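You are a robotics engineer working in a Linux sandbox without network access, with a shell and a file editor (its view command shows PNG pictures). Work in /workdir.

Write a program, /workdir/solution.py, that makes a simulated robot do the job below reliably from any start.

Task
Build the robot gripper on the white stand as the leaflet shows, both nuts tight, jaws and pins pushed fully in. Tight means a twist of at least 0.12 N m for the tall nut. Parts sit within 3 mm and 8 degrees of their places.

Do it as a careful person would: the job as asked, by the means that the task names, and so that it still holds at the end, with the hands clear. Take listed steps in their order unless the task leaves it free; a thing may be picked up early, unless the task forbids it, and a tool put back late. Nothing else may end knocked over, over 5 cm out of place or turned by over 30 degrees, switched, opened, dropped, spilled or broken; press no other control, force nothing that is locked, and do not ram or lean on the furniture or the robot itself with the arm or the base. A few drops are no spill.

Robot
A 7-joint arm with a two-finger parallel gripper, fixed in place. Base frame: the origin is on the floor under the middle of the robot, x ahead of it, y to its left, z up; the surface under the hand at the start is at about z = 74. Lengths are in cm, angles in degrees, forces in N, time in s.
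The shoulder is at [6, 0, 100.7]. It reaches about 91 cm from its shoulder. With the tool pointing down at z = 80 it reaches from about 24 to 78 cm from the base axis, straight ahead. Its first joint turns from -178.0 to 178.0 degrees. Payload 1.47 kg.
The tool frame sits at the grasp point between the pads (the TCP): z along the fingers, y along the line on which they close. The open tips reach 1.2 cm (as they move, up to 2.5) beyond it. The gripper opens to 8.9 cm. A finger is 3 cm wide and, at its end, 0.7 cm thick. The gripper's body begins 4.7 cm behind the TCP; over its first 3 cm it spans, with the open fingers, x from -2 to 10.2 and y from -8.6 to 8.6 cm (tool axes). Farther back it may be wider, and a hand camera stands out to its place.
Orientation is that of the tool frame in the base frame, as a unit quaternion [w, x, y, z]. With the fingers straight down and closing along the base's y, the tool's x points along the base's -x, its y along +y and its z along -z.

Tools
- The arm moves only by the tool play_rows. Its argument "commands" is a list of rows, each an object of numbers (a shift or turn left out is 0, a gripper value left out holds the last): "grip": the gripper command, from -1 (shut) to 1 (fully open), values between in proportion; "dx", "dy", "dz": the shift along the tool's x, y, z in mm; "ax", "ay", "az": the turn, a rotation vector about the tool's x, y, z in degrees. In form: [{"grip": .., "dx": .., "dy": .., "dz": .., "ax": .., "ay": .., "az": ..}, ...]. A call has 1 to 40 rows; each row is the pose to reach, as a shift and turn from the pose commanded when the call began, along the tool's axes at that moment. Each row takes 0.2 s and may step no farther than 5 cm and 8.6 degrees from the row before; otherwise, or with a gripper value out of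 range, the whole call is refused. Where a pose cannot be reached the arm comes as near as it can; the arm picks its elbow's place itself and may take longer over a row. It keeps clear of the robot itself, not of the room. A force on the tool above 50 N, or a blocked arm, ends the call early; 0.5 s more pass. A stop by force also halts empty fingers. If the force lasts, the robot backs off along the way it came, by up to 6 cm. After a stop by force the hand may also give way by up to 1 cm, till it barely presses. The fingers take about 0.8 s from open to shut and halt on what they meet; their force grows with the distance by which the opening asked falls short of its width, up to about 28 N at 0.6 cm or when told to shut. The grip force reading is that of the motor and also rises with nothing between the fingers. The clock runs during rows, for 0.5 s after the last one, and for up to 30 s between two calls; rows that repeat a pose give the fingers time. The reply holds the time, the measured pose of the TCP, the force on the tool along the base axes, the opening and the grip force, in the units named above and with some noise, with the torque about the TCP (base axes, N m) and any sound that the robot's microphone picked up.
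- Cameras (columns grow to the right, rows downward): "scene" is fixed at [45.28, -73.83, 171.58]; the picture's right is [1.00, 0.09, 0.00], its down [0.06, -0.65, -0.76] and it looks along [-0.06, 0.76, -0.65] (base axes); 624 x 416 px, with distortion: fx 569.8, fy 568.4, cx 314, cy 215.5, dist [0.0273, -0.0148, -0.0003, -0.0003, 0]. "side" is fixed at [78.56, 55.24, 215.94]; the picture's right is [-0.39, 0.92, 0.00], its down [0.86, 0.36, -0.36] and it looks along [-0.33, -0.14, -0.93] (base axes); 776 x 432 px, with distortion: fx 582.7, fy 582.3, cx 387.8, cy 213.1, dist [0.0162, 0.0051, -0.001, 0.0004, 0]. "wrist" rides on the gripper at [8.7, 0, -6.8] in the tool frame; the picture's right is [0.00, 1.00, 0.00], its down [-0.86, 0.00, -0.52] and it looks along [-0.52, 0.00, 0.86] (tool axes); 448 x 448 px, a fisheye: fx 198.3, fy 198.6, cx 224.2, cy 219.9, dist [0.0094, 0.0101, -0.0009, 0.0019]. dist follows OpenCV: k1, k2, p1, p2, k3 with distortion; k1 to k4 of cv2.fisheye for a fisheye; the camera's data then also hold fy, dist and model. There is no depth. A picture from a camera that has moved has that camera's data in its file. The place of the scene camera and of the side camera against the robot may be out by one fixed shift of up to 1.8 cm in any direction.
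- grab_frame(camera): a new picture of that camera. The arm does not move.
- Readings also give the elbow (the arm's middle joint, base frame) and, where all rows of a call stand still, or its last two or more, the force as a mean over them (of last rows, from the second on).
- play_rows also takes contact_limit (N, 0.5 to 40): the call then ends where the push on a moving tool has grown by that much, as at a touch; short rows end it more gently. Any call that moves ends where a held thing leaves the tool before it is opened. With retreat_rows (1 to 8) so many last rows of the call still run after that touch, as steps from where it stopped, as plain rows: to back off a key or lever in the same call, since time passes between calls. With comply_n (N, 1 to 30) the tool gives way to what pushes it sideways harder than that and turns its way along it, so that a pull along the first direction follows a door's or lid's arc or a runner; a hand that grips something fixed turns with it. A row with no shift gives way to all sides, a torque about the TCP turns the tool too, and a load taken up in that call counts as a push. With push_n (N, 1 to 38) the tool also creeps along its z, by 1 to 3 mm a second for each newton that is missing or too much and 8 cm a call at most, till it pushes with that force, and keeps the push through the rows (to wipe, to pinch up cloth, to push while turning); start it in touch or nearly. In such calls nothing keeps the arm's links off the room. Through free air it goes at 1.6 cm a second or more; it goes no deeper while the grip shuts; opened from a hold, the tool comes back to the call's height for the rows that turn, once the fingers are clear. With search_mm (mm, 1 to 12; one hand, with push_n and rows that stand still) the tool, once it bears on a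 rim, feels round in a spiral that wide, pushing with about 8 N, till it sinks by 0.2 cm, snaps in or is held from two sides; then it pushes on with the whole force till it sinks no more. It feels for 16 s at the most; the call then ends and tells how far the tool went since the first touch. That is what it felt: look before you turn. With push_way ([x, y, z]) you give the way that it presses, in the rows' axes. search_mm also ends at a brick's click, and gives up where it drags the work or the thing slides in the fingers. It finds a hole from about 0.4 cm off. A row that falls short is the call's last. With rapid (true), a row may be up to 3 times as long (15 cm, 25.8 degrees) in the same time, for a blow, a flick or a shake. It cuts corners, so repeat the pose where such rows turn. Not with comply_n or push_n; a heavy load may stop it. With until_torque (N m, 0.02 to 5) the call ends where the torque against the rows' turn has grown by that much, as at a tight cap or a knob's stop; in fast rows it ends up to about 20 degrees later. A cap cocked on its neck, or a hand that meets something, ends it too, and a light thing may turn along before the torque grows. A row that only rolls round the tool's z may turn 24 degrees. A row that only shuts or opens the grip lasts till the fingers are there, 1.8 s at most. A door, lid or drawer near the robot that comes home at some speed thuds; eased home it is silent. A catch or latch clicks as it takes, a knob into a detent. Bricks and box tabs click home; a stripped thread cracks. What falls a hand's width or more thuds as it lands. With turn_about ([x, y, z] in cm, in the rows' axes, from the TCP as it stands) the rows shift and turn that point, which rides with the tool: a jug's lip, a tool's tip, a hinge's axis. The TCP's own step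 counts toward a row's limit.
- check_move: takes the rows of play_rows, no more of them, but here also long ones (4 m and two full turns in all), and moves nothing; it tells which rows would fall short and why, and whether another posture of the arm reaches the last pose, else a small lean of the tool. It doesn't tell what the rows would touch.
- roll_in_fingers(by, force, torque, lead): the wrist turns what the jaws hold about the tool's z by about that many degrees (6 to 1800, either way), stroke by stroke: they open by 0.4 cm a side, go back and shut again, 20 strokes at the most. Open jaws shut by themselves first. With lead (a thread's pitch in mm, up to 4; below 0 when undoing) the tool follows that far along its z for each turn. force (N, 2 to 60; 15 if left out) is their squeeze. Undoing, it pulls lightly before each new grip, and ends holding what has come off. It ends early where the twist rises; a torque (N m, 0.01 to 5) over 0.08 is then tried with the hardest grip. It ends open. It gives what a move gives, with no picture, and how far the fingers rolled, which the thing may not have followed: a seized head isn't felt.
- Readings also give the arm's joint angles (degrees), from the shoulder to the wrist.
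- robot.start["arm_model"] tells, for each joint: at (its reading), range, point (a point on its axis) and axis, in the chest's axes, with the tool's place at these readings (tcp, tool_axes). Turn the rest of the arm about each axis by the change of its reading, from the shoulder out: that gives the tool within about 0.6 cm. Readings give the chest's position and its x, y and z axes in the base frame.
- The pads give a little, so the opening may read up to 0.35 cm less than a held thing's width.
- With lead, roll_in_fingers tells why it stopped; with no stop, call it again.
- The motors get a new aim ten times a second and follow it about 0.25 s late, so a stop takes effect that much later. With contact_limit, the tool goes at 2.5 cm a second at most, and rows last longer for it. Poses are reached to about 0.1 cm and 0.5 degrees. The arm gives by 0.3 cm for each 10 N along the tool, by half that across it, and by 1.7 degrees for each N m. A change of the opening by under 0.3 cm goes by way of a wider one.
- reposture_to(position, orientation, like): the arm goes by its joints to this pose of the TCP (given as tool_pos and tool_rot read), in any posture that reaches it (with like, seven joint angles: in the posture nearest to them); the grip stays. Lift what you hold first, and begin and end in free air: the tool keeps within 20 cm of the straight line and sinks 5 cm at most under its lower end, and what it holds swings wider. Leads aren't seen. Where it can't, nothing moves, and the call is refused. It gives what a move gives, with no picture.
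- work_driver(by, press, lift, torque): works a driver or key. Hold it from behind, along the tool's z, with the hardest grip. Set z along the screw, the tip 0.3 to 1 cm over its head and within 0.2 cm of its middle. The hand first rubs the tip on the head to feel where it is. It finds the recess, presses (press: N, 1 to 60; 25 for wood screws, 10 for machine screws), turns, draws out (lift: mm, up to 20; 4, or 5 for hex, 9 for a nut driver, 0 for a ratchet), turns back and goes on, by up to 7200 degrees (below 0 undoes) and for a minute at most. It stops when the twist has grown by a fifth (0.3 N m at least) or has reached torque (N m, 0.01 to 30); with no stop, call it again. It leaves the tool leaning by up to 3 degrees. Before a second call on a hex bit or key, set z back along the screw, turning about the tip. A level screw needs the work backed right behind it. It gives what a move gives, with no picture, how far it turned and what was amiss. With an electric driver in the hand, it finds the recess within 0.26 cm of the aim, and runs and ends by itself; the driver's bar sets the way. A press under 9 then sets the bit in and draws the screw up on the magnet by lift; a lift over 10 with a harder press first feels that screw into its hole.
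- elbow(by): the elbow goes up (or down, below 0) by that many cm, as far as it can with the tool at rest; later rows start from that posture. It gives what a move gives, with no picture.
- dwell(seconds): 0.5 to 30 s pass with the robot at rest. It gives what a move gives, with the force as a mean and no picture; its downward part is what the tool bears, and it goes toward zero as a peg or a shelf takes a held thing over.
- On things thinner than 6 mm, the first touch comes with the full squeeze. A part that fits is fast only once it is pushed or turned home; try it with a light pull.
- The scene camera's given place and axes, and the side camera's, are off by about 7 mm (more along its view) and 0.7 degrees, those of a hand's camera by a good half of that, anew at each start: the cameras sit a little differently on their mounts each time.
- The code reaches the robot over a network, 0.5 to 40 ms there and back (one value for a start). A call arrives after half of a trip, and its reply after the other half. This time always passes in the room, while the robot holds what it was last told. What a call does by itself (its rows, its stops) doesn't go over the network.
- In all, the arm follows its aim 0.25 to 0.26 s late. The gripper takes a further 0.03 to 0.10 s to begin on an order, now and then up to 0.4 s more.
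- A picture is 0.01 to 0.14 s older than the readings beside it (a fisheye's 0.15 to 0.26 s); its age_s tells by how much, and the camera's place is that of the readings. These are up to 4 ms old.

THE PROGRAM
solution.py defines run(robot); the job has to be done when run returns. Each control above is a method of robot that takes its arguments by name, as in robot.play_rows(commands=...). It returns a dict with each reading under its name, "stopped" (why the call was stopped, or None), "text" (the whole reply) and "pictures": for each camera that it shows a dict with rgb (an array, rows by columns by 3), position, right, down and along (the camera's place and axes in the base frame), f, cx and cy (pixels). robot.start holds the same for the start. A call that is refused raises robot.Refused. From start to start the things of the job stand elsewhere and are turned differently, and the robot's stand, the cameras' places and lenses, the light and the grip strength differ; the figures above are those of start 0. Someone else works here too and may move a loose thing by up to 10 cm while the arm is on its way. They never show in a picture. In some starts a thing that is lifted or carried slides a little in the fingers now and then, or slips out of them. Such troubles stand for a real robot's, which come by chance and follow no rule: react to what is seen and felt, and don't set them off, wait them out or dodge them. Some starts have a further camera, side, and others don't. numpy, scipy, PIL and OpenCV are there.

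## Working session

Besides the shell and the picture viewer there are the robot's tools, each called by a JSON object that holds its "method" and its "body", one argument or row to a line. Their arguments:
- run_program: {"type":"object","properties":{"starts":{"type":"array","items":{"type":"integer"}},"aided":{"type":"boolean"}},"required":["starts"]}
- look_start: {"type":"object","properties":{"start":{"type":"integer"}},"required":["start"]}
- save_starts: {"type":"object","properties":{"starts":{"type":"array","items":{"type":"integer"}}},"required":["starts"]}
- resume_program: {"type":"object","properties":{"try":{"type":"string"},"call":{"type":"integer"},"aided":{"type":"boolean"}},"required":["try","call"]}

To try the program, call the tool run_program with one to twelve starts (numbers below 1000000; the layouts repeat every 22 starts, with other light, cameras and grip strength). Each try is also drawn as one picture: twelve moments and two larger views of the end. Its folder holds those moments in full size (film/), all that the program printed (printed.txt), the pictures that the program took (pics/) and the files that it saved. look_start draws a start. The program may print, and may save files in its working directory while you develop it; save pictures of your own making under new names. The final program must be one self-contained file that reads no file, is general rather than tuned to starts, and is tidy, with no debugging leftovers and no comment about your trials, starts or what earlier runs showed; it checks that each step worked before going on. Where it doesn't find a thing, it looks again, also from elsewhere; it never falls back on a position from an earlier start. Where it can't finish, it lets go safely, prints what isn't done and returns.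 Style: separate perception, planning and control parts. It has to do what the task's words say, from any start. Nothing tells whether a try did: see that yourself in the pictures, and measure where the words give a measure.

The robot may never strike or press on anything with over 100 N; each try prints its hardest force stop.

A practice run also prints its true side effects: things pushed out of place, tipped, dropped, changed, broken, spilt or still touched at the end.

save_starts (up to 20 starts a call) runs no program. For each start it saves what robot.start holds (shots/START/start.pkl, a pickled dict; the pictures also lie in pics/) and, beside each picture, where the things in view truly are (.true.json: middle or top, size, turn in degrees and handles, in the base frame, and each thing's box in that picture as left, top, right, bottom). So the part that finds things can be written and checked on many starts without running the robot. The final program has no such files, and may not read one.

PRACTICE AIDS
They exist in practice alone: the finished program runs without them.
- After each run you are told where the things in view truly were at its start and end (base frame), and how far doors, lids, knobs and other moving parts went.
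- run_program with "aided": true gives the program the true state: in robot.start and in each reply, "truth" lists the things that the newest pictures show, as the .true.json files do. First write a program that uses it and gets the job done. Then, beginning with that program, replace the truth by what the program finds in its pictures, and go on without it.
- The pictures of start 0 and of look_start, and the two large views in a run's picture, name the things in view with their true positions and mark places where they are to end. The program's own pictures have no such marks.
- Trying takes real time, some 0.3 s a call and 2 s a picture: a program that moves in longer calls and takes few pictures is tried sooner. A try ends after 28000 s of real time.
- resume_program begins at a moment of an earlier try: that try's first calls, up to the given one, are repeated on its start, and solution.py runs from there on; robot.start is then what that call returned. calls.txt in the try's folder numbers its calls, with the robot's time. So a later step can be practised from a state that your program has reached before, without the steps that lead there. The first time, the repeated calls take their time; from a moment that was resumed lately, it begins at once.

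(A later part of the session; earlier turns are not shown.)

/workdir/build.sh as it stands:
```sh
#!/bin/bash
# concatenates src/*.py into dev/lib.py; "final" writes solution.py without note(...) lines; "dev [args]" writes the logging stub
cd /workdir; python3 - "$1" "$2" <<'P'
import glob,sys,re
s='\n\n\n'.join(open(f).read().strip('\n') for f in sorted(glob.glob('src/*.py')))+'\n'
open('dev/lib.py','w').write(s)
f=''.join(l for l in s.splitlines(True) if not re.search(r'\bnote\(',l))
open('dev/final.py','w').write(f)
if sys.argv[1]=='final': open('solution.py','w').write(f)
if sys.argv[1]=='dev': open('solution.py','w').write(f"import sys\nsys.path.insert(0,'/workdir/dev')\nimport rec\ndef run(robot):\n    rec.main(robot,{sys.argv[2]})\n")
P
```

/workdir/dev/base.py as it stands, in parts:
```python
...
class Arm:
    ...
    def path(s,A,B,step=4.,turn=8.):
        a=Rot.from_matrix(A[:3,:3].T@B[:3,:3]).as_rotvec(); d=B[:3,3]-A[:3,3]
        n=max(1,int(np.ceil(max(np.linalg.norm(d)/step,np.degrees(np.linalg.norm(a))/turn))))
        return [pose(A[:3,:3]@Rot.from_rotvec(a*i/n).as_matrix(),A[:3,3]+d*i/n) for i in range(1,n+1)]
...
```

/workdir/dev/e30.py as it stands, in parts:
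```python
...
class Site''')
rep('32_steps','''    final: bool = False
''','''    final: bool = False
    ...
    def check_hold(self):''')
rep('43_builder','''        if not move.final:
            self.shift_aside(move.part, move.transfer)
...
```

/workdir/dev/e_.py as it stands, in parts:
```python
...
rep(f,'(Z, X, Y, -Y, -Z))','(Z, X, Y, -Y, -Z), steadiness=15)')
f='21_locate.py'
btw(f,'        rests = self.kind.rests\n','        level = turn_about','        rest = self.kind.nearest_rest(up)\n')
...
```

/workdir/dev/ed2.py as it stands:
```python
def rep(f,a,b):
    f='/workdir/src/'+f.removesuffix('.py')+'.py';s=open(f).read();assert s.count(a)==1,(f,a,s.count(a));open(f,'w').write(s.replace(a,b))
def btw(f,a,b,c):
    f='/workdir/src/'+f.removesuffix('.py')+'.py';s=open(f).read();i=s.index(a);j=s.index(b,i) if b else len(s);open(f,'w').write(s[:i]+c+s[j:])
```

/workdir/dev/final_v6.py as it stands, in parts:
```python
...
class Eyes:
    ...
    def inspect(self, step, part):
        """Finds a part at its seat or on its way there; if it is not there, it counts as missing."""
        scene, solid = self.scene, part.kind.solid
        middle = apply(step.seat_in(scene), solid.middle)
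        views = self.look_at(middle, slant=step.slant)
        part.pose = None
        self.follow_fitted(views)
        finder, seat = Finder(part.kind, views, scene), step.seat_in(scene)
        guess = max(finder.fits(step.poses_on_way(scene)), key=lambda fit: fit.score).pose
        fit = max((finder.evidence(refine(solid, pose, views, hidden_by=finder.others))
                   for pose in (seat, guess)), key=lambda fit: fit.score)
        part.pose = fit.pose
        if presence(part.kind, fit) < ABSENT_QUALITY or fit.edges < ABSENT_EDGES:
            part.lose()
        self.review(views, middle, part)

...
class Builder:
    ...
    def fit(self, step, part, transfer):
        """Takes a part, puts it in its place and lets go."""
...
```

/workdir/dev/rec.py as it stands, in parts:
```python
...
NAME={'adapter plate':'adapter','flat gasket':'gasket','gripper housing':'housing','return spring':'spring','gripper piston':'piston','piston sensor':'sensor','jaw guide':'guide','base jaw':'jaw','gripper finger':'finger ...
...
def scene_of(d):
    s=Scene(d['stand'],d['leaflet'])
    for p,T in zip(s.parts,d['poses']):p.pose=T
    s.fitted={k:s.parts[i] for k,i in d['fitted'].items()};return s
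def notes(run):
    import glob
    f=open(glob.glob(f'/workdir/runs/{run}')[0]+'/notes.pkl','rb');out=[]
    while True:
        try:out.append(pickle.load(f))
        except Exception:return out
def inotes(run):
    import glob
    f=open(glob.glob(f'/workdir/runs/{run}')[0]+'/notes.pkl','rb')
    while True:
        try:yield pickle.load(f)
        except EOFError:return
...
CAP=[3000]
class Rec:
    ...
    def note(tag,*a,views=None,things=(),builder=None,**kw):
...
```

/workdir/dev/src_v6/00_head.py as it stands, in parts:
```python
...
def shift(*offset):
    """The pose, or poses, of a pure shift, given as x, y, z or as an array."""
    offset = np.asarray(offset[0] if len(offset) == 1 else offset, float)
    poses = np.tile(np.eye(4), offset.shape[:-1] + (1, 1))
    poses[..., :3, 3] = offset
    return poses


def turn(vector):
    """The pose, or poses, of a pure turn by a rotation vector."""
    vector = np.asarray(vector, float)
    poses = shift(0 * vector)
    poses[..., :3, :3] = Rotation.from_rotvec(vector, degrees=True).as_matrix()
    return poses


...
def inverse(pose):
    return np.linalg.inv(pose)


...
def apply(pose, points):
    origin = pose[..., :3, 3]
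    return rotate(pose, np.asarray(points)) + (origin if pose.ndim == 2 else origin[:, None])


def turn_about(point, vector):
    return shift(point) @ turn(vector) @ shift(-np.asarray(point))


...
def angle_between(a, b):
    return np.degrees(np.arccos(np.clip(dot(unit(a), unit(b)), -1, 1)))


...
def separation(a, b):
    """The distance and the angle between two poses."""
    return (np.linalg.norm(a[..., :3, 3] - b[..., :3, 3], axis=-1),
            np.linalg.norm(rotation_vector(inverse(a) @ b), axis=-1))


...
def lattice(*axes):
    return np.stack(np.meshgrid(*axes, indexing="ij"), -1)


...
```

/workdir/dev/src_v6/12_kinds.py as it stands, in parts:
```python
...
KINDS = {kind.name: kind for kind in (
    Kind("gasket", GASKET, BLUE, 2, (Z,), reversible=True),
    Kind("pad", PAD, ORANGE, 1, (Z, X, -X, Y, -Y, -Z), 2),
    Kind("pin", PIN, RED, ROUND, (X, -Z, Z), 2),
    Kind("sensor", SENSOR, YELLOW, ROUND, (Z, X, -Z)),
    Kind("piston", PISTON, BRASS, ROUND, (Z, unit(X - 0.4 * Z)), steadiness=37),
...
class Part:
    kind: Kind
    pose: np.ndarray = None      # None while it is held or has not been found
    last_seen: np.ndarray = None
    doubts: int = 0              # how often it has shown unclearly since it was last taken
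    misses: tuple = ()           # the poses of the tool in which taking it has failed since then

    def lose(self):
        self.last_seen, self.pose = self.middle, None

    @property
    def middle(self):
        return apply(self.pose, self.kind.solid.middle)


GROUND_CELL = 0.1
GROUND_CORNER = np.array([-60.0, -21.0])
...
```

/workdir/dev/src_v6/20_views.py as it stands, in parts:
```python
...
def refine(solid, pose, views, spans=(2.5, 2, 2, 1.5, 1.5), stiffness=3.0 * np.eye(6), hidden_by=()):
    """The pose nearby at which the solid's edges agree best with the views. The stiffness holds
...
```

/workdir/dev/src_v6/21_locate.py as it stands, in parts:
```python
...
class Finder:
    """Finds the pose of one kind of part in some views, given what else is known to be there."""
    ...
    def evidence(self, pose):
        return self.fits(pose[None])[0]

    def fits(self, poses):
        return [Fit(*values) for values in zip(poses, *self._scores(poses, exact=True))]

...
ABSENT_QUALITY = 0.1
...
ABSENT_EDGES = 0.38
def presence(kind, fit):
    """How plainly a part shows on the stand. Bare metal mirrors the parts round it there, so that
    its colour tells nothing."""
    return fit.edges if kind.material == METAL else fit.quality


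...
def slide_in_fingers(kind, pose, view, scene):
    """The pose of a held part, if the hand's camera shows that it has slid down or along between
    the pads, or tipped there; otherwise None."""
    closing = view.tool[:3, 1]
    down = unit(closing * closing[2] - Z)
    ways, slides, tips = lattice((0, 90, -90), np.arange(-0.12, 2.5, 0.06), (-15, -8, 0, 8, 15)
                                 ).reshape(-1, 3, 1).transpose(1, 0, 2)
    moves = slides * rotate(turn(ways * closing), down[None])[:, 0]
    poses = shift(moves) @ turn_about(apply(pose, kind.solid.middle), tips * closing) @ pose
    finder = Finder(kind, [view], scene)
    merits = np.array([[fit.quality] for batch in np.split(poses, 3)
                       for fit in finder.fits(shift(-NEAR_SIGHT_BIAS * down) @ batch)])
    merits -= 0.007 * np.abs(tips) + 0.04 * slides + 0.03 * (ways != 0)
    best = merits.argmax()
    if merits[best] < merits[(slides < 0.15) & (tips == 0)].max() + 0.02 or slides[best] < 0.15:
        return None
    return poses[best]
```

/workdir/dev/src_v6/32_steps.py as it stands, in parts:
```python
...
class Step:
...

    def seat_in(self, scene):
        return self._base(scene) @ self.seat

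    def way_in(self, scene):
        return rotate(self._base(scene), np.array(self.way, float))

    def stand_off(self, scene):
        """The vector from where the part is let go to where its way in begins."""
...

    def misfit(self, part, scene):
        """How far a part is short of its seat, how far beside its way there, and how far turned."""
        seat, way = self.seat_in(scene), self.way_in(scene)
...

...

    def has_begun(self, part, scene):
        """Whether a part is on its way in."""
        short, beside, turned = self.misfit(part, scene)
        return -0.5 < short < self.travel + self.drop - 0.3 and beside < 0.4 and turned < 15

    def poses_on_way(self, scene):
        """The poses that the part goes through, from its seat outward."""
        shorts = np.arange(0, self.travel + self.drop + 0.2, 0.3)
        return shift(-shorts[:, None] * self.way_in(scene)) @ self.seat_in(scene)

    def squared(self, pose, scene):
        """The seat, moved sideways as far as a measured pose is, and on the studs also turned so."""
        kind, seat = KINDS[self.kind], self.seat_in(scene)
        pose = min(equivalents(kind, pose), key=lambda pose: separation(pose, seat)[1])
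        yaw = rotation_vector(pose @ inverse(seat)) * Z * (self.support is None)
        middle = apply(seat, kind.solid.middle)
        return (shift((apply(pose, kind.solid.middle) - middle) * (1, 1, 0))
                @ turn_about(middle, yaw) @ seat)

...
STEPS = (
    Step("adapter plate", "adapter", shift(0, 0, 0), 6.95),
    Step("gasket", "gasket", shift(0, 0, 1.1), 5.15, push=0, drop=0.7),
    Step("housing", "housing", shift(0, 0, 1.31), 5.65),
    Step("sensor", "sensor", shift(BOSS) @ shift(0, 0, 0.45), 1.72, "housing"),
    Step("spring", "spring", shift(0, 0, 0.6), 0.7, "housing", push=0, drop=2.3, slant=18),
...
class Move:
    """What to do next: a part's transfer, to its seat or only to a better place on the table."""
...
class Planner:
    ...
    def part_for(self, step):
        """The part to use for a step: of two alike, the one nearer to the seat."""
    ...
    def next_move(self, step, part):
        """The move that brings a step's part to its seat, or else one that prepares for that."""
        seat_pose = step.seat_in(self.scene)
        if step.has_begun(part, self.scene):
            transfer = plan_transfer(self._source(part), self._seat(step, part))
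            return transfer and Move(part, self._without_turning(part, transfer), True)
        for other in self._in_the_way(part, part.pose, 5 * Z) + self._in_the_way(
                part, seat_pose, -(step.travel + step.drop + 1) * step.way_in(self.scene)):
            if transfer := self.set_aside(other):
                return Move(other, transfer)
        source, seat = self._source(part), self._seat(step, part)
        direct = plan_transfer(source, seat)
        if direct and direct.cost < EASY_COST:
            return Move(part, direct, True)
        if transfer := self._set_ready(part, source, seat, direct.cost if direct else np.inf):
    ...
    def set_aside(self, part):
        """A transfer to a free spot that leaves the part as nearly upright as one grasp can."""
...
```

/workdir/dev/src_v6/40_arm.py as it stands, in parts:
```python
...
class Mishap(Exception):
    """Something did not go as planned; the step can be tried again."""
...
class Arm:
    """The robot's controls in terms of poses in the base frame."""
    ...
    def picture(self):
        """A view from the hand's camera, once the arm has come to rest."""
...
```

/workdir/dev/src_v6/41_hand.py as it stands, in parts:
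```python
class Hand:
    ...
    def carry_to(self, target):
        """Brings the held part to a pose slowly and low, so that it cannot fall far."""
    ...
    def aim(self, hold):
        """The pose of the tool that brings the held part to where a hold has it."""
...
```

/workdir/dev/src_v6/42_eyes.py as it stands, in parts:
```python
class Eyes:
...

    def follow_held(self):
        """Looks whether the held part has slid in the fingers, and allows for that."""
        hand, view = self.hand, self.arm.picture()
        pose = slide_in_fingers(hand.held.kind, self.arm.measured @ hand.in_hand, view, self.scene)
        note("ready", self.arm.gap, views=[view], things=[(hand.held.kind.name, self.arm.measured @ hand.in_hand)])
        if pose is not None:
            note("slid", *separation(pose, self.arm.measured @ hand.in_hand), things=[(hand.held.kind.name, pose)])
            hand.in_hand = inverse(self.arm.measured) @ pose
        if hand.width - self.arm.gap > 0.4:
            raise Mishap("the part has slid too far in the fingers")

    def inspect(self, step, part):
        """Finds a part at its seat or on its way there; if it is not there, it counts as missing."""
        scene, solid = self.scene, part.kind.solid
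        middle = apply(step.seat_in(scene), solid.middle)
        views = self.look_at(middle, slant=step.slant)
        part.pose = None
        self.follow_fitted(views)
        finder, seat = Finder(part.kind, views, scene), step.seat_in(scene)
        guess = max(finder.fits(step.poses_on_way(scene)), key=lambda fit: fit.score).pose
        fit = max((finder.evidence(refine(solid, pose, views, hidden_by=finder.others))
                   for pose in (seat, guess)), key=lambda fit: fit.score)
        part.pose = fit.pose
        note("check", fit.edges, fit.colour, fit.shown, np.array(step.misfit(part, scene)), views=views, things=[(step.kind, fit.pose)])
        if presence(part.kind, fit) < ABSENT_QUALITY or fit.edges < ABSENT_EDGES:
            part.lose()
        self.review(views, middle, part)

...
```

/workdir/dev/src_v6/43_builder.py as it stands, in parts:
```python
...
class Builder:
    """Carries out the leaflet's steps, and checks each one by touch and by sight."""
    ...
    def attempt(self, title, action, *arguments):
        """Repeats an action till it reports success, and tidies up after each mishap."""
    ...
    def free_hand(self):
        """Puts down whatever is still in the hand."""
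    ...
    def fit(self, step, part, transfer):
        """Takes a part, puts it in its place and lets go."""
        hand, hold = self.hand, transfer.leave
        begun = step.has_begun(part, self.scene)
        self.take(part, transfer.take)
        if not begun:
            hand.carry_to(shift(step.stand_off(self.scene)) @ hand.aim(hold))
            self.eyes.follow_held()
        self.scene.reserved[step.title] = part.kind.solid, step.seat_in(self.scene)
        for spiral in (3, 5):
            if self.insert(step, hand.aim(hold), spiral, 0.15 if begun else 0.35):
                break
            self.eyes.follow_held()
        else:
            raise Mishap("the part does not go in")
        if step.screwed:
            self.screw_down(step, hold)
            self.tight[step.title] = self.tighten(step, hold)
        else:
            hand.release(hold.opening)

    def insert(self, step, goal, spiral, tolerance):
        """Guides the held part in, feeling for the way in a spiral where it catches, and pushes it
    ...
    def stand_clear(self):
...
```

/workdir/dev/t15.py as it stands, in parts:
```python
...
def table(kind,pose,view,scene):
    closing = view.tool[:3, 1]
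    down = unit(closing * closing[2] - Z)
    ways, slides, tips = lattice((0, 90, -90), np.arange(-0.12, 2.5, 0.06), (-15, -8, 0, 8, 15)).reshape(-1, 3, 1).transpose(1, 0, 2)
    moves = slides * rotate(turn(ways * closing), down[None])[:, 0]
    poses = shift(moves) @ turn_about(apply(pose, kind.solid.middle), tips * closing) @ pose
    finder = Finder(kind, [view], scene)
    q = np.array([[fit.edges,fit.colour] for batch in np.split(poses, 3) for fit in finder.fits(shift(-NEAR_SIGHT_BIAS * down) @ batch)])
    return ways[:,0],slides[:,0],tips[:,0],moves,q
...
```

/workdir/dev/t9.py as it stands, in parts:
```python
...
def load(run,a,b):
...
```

```bash
cd /workdir/dev && grep -n "ABSENT_EDGES =" ../src/*.py && python - <<'E'
from ed2 import *
rep('21_locate','''    """The pose of a held part, if the hand's camera shows that it has slid down or along between
    the pads, or tipped there; otherwise None."""''','''    """The pose of a held part, if the hand's camera shows that it has slid between the pads, and
    maybe tipped there; otherwise None."""''')
rep('21_locate','lattice((0, 90, -90), np.arange(-0.12, 2.5, 0.06), (-15, -8, 0, 8, 15)\n','lattice((0, 90, 180, 270), np.arange(-0.12, 2.5, 0.06), (-15, -8, 0, 8, 15)\n')
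rep('21_locate','np.split(poses, 3)','np.split(poses, 4)')
rep('21_locate','0.04 * slides + 0.03 * (ways != 0)','0.04 * slides + 0.05 * (ways != 0)')
btw('42_eyes','    def follow_held','    def inspect','''    def follow_held(self, allowed):
        """Looks whether the held part has slid in the fingers, and takes account of that. One
        picture measures only a short slide straight down well enough to go on."""
        hand, view = self.hand, self.arm.picture()
        believed = self.arm.measured @ hand.in_hand
        pose = slide_in_fingers(hand.held.kind, believed, view, self.scene)
        note("ready", self.arm.gap, views=[view], things=[(hand.held.kind.name, believed)])
        if pose is not None:
            note("slid", *separation(pose, believed), things=[(hand.held.kind.name, pose)])
            hand.in_hand = inverse(self.arm.measured) @ pose
            slid, tipped = separation(pose, believed)
            if slid > allowed or tipped > 1 or (believed - pose)[2, 3] < slid / 2:
                raise Mishap("the part has shifted in the fingers")
        if hand.width - self.arm.gap > 0.4:
            raise Mishap("the part has slid too far in the fingers")

''')
rep('43_builder','''            hand.carry_to(shift(step.stand_off(self.scene)) @ hand.aim(hold))
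            self.eyes.follow_held()''','''            hand.carry_to(shift(step.stand_off(self.scene)) @ hand.aim(hold))
            self.eyes.follow_held(0.4 * step.travel)''')
rep('43_builder','''                break
            self.eyes.follow_held()''','''                break
            self.eyes.follow_held(0.4 * step.travel)''')
rep('32_steps','''    def poses_on_way(self''','''    def is_wedged(self, part, scene):
        """Whether a part that ought to fall most of its way in has stuck."""
        return self.drop > self.travel and self.has_begun(part, scene)

    def poses_on_way(self''')
rep('32_steps','''        seat_pose = step.seat_in(self.scene)
        if step.has_begun''','''        seat_pose = step.seat_in(self.scene)
        if step.is_wedged(part, self.scene) and (transfer := self.set_aside(part)):
            return Move(part, transfer)
        if step.has_begun''')
E
cd .. && ./build.sh && grep -n "reserved" src/*.py && cd dev && python - <<'E'
import pickle,numpy as np
np.set_printoptions(precision=3,suppress=True,linewidth=180)
R=pickle.load(open('/workdir/data/ready_tab.pkl','rb'))
L=[]
for run,i,k,tr,(w,s,t,mv,q) in R:
    if tr is not None and np.linalg.norm(tr)>.22: continue
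    m=q@(.7,.3)-(0.007*abs(t)+.04*s+.05*(w!=0))
    L.append((round(m[(s>=.15)&((w!=0)|(t!=0))].max()-m[(s<.15)&(t==0)].max(),3),k))
print(len(L),[(float(a),b) for a,b in sorted(L)[-10:]])
E
sed -n 100,175p ../src/31_grasps.py
```

```text
../src/21_locate.py:275:ABSENT_EDGES = 0.38
src/12_kinds.py:90:    reserved: dict = field(default_factory=dict)   # solid and pose for each seat that may be filled
src/30_kinematics.py:100:        self.things += scene.reserved.values()
src/43_builder.py:98:        self.scene.reserved[step.title] = part.kind.solid, step.seat_in(self.scene)
753 [(-0.025, 'spring'), (-0.024, 'spring'), (-0.023, 'gasket'), (-0.023, 'spring'), (-0.021, 'gasket'), (-0.008, 'pad'), (-0.002, 'spring'), (0.005, 'spring'), (0.013, 'pin'), (0.015, 'gasket')]
    tool: np.ndarray
    width: float = 0.0
    opening: float = 0.0
    cost: float = 0.0


class Site:
    """A place where a part is taken or left, in any one of some poses. With the part the hand
    moves along a way (a vector that points away); without it, along its fingers."""

    def __init__(self, kinematics, obstacles, kind, poses, way=4 * Z, steepest=STEEPEST_LEAN,
                 choices=None, misses=()):
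        self.kinematics, self.obstacles, self.poses, self.way = kinematics, obstacles, poses, way
        self.misses = misses
        self.grasps, self.widths, self.grasp_costs = choices or grasps(kind)
        self.holds = {}
        leans = np.degrees(np.arccos(np.clip(-self.grasps[:, :3, 2] @ poses[:, 2, :3].T, -1, 1)))
        self.costs = np.full(leans.shape, np.inf)
        for width in np.unique(self.widths):
            pairs = np.argwhere((leans <= steepest) & (self.widths == width)[:, None])
            for first in range(0, len(pairs), 2000):
                grasp, pose = pairs[first:first + 2000].T
                self.costs[grasp, pose] = self._rough_costs(poses[pose] @ self.grasps[grasp], width)
        self.costs += (leans / 40) ** 2 + leans / 60

    def _rough_costs(self, tools, width):
        """What the things under the fingertips, reach, the leaflet and earlier misses add to the cost."""
        sides = width / 2 + np.array([0.1, 0.65])
        tips = lattice(np.linspace(-1.55, 1.55, 7), np.r_[sides, -sides], [tip_reach(width)])
        tips = apply(tools, tips.reshape(-1, 3))
        heights = (tips[..., 2] - self.obstacles.skyline(tips)).min(1)
        costs = np.where(heights > -0.03, 6 * np.maximum(0.2 - heights, 0), np.inf)
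        costs[np.isfinite(costs)] += self.kinematics.postures(tools[np.isfinite(costs)])[1]
        near = np.isfinite(costs) & (self.obstacles.leaflet_room(tools, np.zeros((1, 3))) < 5)
        rooms = self.obstacles.leaflet_room(tools[near], hand_points(round(width, 1), np.inf))
        costs[near] += np.where(rooms < LEAST_ROOM, np.inf, 0)
        for miss in self.misses:
            apart = inverse(miss) @ tools
            costs += 4 * apart[:, 1, 1] ** 4 * apart[:, 2, 2] ** 16 * np.exp(-(apart[:, :3, 3] ** 2).sum(1))
        return costs

    def hold(self, grasp):
        """A good hold with one of the grasps, or None if the hand has no room for it."""
        if grasp not in self.holds:
            holds = []
            for pose in np.argsort(self.costs[grasp]):
                least = min([hold.cost for hold in holds], default=np.inf)
                if self.costs[grasp, pose] + 0.15 * len(holds) >= least:
                    break
                holds += filter(None, [self._fit_hand(grasp, pose)])
            self.holds[grasp] = min(holds, key=lambda hold: hold.cost, default=None)
        return self.holds[grasp]

    def is_open(self):
        """Whether the hand has room for any grasp."""
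        return plan_transfer(self, self) is not None

    def _fit_hand(self, grasp, pose):
        tool, width = self.poses[pose] @ self.grasps[grasp], self.widths[grasp]
        shut = AMPLE_ROOM
        for share in np.linspace(0, 1, 3):
            shut = min(shut, self.obstacles.clearance(shift(share * self.way) @ tool, width))
            if shut < LEAST_ROOM:
                return None
        prices = []
        for opening in np.unique(np.minimum(width + np.array([0.5, 0.8, 1.3]), OPEN_GAP))[::-1]:
            room = min(shut, self.obstacles.clearance(tool, opening, BACK_OFF))
            if room >= LEAST_ROOM:
                prices.append((0.12 / room + 0.35 / (opening - width) - 0.56, opening))
            if room == shut:
                break
        if not prices:
            return None
        price, opening = min(prices)
        behind = tool @ shift(-BACK_OFF * Z)
        ends = np.array([shift(self.way) @ tool, behind, raised(tool, TABLE_Z + 20)])
```

```bash
cd /workdir/dev && python - <<'E'
from ed2 import *
btw('32_steps','    def has_begun','    def squared','''    def has_begun(self, part, scene):
        """Whether a part is on its way in."""
        short, beside, turned = self.misfit(part, scene)
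        return (-0.5 < short < self.travel + self.drop - 0.3 and beside < 0.4
                and turned < (60 if self.may_wedge else 15))

    def poses_on_way(self, scene):
        """The poses in which the part may have come to rest on its way in."""
        shorts = np.arange(0, self.travel + self.drop + 0.2, 0.3)
        poses = shift(-shorts[:, None] * self.way_in(scene)) @ self.seat_in(scene)
        if not self.may_wedge:
            return poses
        mouth = poses[np.searchsorted(shorts, self.drop)]
        leans = 25 * turn(np.arange(0, 360, 30)[:, None] * Z)[:, :3, 0]
        return np.vstack([poses, turn_about(apply(mouth, KINDS[self.kind].solid.middle), leans) @ mouth])

''')
rep('32_steps','''    def seat_in(self, scene):''','''    @property
    def may_wedge(self):
        """Whether the part falls most of its way, so that it has to come out again if it sticks."""
        return self.drop > self.travel

    def seat_in(self, scene):''')
rep('32_steps','''        if step.is_wedged(part, self.scene) and (transfer := self.set_aside(part)):
            return Move(part, transfer)
        if step.has_begun(part, self.scene):
''','''        if step.has_begun(part, self.scene):
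            if step.may_wedge and (transfer := self.set_aside(part)):
                return Move(part, transfer)
''')
E
cd .. && ./build.sh && cd dev && cat > t18.py <<'E'
from rec import *
import glob
step=STEPS[4];kind=KINDS['spring'];solid=kind.solid;out=[]
for d in sorted(glob.glob('/workdir/runs/0*_start*')):
    run=d.split('/')[-1]
    if int(run[:3])<14 or not os.path.exists(d+'/notes.pkl'):continue
    for n in inotes(run):
        if n['tag']=='check' and n['things'][0][0]=='spring':
            scene=scene_of(n['state']);next(p for p in scene.parts if p.kind is kind).pose=None
            views=list(map(fat,n['views']));finder=Finder(kind,views,scene);P=step.poses_on_way(scene)
            R=lambda p:finder.evidence(refine(solid,p,views,hidden_by=finder.others))
            a=R(P[0]);b=R(max(finder.fits(P[-12:]),key=lambda f:f.score).pose);c=R(max(finder.fits(P[4:-12]),key=lambda f:f.score).pose)
            out.append((a.score-b.score,a.score-c.score,a.score,a.edges,a.colour,b.score,b.edges,b.colour));break
out=np.array(sorted(out));print(len(out));print(out[:8]);print(out.min(0),out.max(0))
E
time python t18.py
```

```text
45
[[ 2.17  2.38  2.29  0.49 -0.39  0.11  0.4  -0.43]
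 [ 2.24  3.08  2.68  0.5  -0.41  0.44  0.43 -0.45]
 [ 2.44  1.74  3.31  0.53 -0.37  0.87  0.43 -0.43]
 [ 2.8   2.3   2.71  0.51 -0.39 -0.09  0.42 -0.5 ]
 [ 2.82  2.19  3.    0.52 -0.38  0.19  0.41 -0.44]
 [ 2.83  2.12  2.42  0.49 -0.38 -0.42  0.38 -0.45]
 [ 3.01  2.88  3.6   0.55 -0.39  0.59  0.42 -0.47]
 [ 3.04  3.42  3.62  0.55 -0.38  0.58  0.42 -0.45]]
[ 2.17  1.74  2.27  0.49 -0.41 -1.28  0.37 -0.5 ] [ 5.82  4.2   5.86  0.66 -0.36  0.96  0.46 -0.39]
real	0m21.086s
user	0m19.345s
sys	0m0.673s
```

```bash
cd /workdir/dev && sed -e "s/=='spring':/=='sensor':/" -e "s/out.append((a.score-b.score,a.score-c.score,a.score,a.edges,a.colour,b.score,b.edges,b.colour))/out.append((-b.edges,b.colour,b.quality,b.score,a.edges,a.quality,a.score,c.edges,c.quality))/" t18.py > t19.py && python t19.py
cat > probe7.py <<'E'
from rec import *
import rec
def main(robot,held):
    R=Rec(robot);CAP[0]=800
    def note(tag,*a,views=None,things=(),**kw):
        t=' '.join(f'{x:.2f}' if isinstance(x,(float,np.floating)) else str(x).strip() for x in a)
        for k,T in things:
            c=[x for x in R.truth or () if NAME.get(x['name'])==k];m=apply(T,KINDS[k].solid.middle)
            if c:t+=f" TRUE{c[0]['centre']-m} tilt {c[0]['tilt']}/{angle_between(T[:3,2],Z):.0f}"
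        if tag not in('support','review'):print(tag,t)
    lib.note=note
    n=next(n for n in inotes('041_start5013') if n['tag']=='STEP' and n['a'][0]==4);d=n['state']
    b=Builder(Arm(R),n['kin'],scene_of(d));b.arm.camera_error,b.arm.grey=d['E'],d['grey']
    jaw=min((p for p in b.scene.parts if p.kind.name=='jaw'),key=lambda p:np.linalg.norm(p.middle-(46,-41,77)));jaw.pose=shift(np.array([61.7,-18.2,76])-jaw.middle)@jaw.pose
    step=STEPS[4];p=b.planner.part_for(step);h=b.hand
    if held:
        h.held,h.width=p,2.9;h.in_hand=inverse(b.arm.measured)@shift(47.1,-11.92,84.7-.775);p.lose()
        try:b.eyes.follow_held(.28)
        except Mishap as e:print(e)
        b.free_hand();T=p.pose
        for _ in range(3):b.eyes.inspect(step,p)
        p.pose=T
    else:
        p.pose=step.seat_in(b.scene)
    b.scene.reserved['spring']=p.kind.solid,step.seat_in(b.scene)
    print(b.attempt('spring',b.work_on,step));b.stand_clear()
E
cat > ../solution.py <<'E'
import sys
sys.path.insert(0,'/workdir/dev')
import probe7
def run(robot):
    probe7.main(robot,robot.start['finger_gap']<3.1)
E
```

```text
46
[[-0.39 -0.57  0.1  -1.6   0.16 -0.   -2.75  0.29  0.05]
 [-0.36 -0.61  0.07 -2.82  0.18 -0.   -2.54  0.34  0.06]
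 [-0.36 -0.47  0.11 -1.9   0.16  0.01 -2.27  0.3   0.11]
 [-0.35 -0.6   0.07 -2.59  0.17  0.   -2.83  0.33  0.08]
 [-0.35 -0.6   0.07 -3.05  0.16 -0.01 -2.51  0.29  0.04]
 [-0.35 -0.6   0.07 -3.5   0.11 -0.04 -2.65  0.29  0.04]
 [-0.35 -0.59  0.07 -3.14  0.13 -0.03 -2.92  0.28  0.04]
 [-0.35 -0.65  0.05 -3.57  0.13 -0.03 -2.95  0.27  0.01]]
[-0.39 -0.67  0.02 -4.61  0.1  -0.05 -3.51  0.22  0.01] [-0.27 -0.41  0.11 -1.6   0.19  0.02 -2.27  0.34  0.11]
```

{"method": "resume_program", "body": {
  "try": "040_start5013",
  "call": 249,
  "aided": true
}}

```text
start 5013: the program ran to its end; ended at 480 s after 79 calls; force stops 0; side effects: none; picture: runs/046_start5013/film.png
truly, at the start (base frame, cm): adapter plate middle [58.8, 1.4, 75.1], turned -10.0 degrees; flat gasket middle [51.6, 10.9, 75.8], turned -88.0 degrees; gripper housing middle [52.8, 30.8, 76.2], turned 115.0 degrees; return spring middle [38.5, 22.9, 75.6], turned -42.0 degrees; gripper piston middle [37.2, 2.9, 76.5], turned 21.0 degrees; piston sensor middle [47.8, 20.3, 77.0], turned -153.0 degrees; jaw guide middle [48.7, -30.7, 75.8], turned 164.0 degrees; base jaw middle [32.9, -46.8, 76.8], turned -125.0 degrees; gripper finger middle [30.9, -41.3, 77.1], turned -136.0 degrees; locking pin middle [35.2, -15.6, 74.7], turned -80.0 degrees; finger pad middle [46.0, -49.4, 75.8], turned 93.0 degrees; base jaw middle [56.3, -12.6, 76.0], turned 163.0 degrees; gripper finger middle [30.0, -33.6, 77.1], turned 140.0 degrees; locking pin middle [61.3, -39.3, 74.7], turned -170.0 degrees; finger pad middle [30.5, -13.0, 75.0], turned -173.0 degrees; tall nut middle [27.8, -29.3, 75.3], turned 102.0 degrees
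truly, at the end (base frame, cm): adapter plate middle [47.0, -12.0, 77.5], turned -90.0 degrees; flat gasket middle [47.0, -12.0, 78.2], turned 90.0 degrees; gripper housing middle [47.0, -13.1, 80.1], turned -90.0 degrees; return spring middle [47.1, -12.0, 79.7], turned -76.0 degrees; gripper piston middle [37.2, 2.9, 76.5], turned 21.0 degrees; piston sensor middle [44.3, -15.6, 80.9], turned 82.0 degrees; jaw guide middle [48.7, -30.7, 75.8], turned 164.0 degrees; base jaw middle [32.9, -46.8, 76.8], turned -125.0 degrees; gripper finger middle [30.9, -41.3, 77.1], turned -136.0 degrees; locking pin middle [35.2, -15.6, 74.7], turned -80.0 degrees; finger pad middle [46.0, -49.4, 75.8], turned 93.0 degrees; base jaw middle [61.7, -18.2, 76.0], turned 162.0 degrees; gripper finger middle [30.0, -33.6, 77.1], turned 140.0 degrees; locking pin middle [61.3, -39.3, 74.7], turned -170.0 degrees; finger pad middle [30.5, -13.0, 75.0], turned -173.0 degrees; tall nut middle [27.8, -29.3, 75.3], turned 102.0 degrees
ready 2.90 TRUE[0.01 0.02 0.61] tilt 0/0
slid 0.59 8.00 TRUE[ 0.47 -0.1   0.61] tilt 0/8
the part has shifted in the fingers
check 0.36 -0.51 1.00 [ 2.3   0.01 24.68] TRUE[ -2.38 -27.8   -6.4 ] tilt 0/25
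check 0.36 -0.47 1.00 [ 2.28  0.03 22.84] TRUE[ -2.36 -27.78  -6.38] tilt 0/23
check 0.36 -0.55 1.00 [ 2.4   0.03 25.3 ] TRUE[ -2.42 -27.82  -6.5 ] tilt 0/25
locate spring 0.51 0.51 0.33 140.77 TRUE[0.02 0.   0.01] tilt 0/0
plan spring True 1.35 3.00 0.00 0.00
before 0.54 0.65 1.00 TRUE[0.02 0.   0.01] tilt 0/0
shut 2.92 3.00 [ 0.06 -0.08 -0.02] [-0.2, 0.3, 1.4]
ready 2.92 TRUE[0.09 0.03 0.04] tilt 0/0
in False -0.04 [0.1, -0.2, -0.3]
check 0.52 -0.40 0.75 [0.05 0.06 1.92] TRUE[ 0.05  0.   -0.05] tilt 0/2
True
```

{"method": "resume_program", "body": {
  "try": "040_start5013",
  "call": 256,
  "aided": true
}}

```text
start 5013: the program ran to its end; ended at 481 s after 73 calls; force stops 0; side effects: none; picture: runs/047_start5013/film.png
truly, at the start (base frame, cm): adapter plate middle [58.8, 1.4, 75.1], turned -10.0 degrees; flat gasket middle [51.6, 10.9, 75.8], turned -88.0 degrees; gripper housing middle [52.8, 30.8, 76.2], turned 115.0 degrees; return spring middle [38.5, 22.9, 75.6], turned -42.0 degrees; gripper piston middle [37.2, 2.9, 76.5], turned 21.0 degrees; piston sensor middle [47.8, 20.3, 77.0], turned -153.0 degrees; jaw guide middle [48.7, -30.7, 75.8], turned 164.0 degrees; base jaw middle [32.9, -46.8, 76.8], turned -125.0 degrees; gripper finger middle [30.9, -41.3, 77.1], turned -136.0 degrees; locking pin middle [35.2, -15.6, 74.7], turned -80.0 degrees; finger pad middle [46.0, -49.4, 75.8], turned 93.0 degrees; base jaw middle [56.3, -12.6, 76.0], turned 163.0 degrees; gripper finger middle [30.0, -33.6, 77.1], turned 140.0 degrees; locking pin middle [61.3, -39.3, 74.7], turned -170.0 degrees; finger pad middle [30.5, -13.0, 75.0], turned -173.0 degrees; tall nut middle [27.8, -29.3, 75.3], turned 102.0 degrees
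truly, at the end (base frame, cm): adapter plate middle [47.0, -12.0, 77.5], turned -90.0 degrees; gripper housing middle [47.0, -13.1, 80.1], turned -90.0 degrees; return spring middle [47.0, -12.0, 79.7], turned 163.0 degrees; gripper piston middle [37.2, 2.9, 76.5], turned 21.0 degrees; piston sensor middle [44.3, -15.7, 80.9], turned 82.0 degrees; jaw guide middle [48.7, -30.7, 75.8], turned 164.0 degrees; base jaw middle [32.9, -46.8, 76.8], turned -125.0 degrees; gripper finger middle [30.9, -41.3, 77.1], turned -136.0 degrees; locking pin middle [35.2, -15.6, 74.7], turned -80.0 degrees; finger pad middle [46.0, -49.4, 75.8], turned 93.0 degrees; base jaw middle [61.7, -18.2, 76.0], turned 162.0 degrees; gripper finger middle [30.0, -33.6, 77.1], turned 140.0 degrees; locking pin middle [61.3, -39.3, 74.7], turned -170.0 degrees; finger pad middle [30.5, -13.0, 75.0], turned -173.0 degrees; tall nut middle [27.8, -29.3, 75.3], turned 102.0 degrees; tall nut middle [39.6, -44.5, 76.1], turned -31.0 degrees
check 0.47 -0.27 1.00 [ 2.33  0.02 25.53] TRUE[-0.    0.    0.07] tilt 39/26
plan spring False 3.19 3.00 4.47 30.00
before 0.45 -0.31 0.95 TRUE[-0.    0.    0.07] tilt 39/26
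shut 2.97 3.00 [-0.03  0.04  0.  ] [-0.1, 0.1, 0.0]
locate spring 0.51 0.49 0.10 4.05 TRUE[0.   0.03 0.01] tilt 0/0
plan spring True 1.35 3.00 0.00 0.00
before 0.56 0.58 1.00 TRUE[0.   0.03 0.01] tilt 0/0
shut 2.96 3.00 [ 0.02 -0.07 -0.11] [0.2, 0.5, 0.7]
ready 2.96 TRUE[-0.   -0.02  0.02] tilt 0/0
in False 0.02 [0.5, 0.1, -0.3]
check 0.52 -0.41 0.76 [0.08 0.03 2.32] TRUE[ 0.02  0.04 -0.08] tilt 0/2
True
```

```bash
cd /workdir/dev && grep -n -A5 "^def presence" ../src/21_locate.py && python - <<'E'
from ed2 import *
rep('42_eyes','''        if presence(part.kind, fit) < ABSENT_QUALITY or fit.edges < ABSENT_EDGES:
            part.lose()''','''        turned = step.misfit(part, scene)[2]
        if presence(part.kind, fit) < ABSENT_QUALITY + 0.05 * (turned > 15) or fit.edges < ABSENT_EDGES:
            part.lose()''')
E
cd .. && ./build.sh final && python dev/tidy.py; cp solution.py dev/final_v7.py; diff dev/final_v6.py solution.py | grep -c '^[<>]'; python -c "import solution" && echo ok; rm -rf __pycache__
```

```text
278:def presence(kind, fit):
279-    """How plainly a part shows on the stand. Bare metal mirrors the parts round it there, so that
280-    its colour tells nothing."""
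281-    return fit.edges if kind.material == METAL else fit.quality
282-
283-
unused []
lines 2821 note 0 open( 0 longest 113 prints 2
undefined set()
47
ok
```

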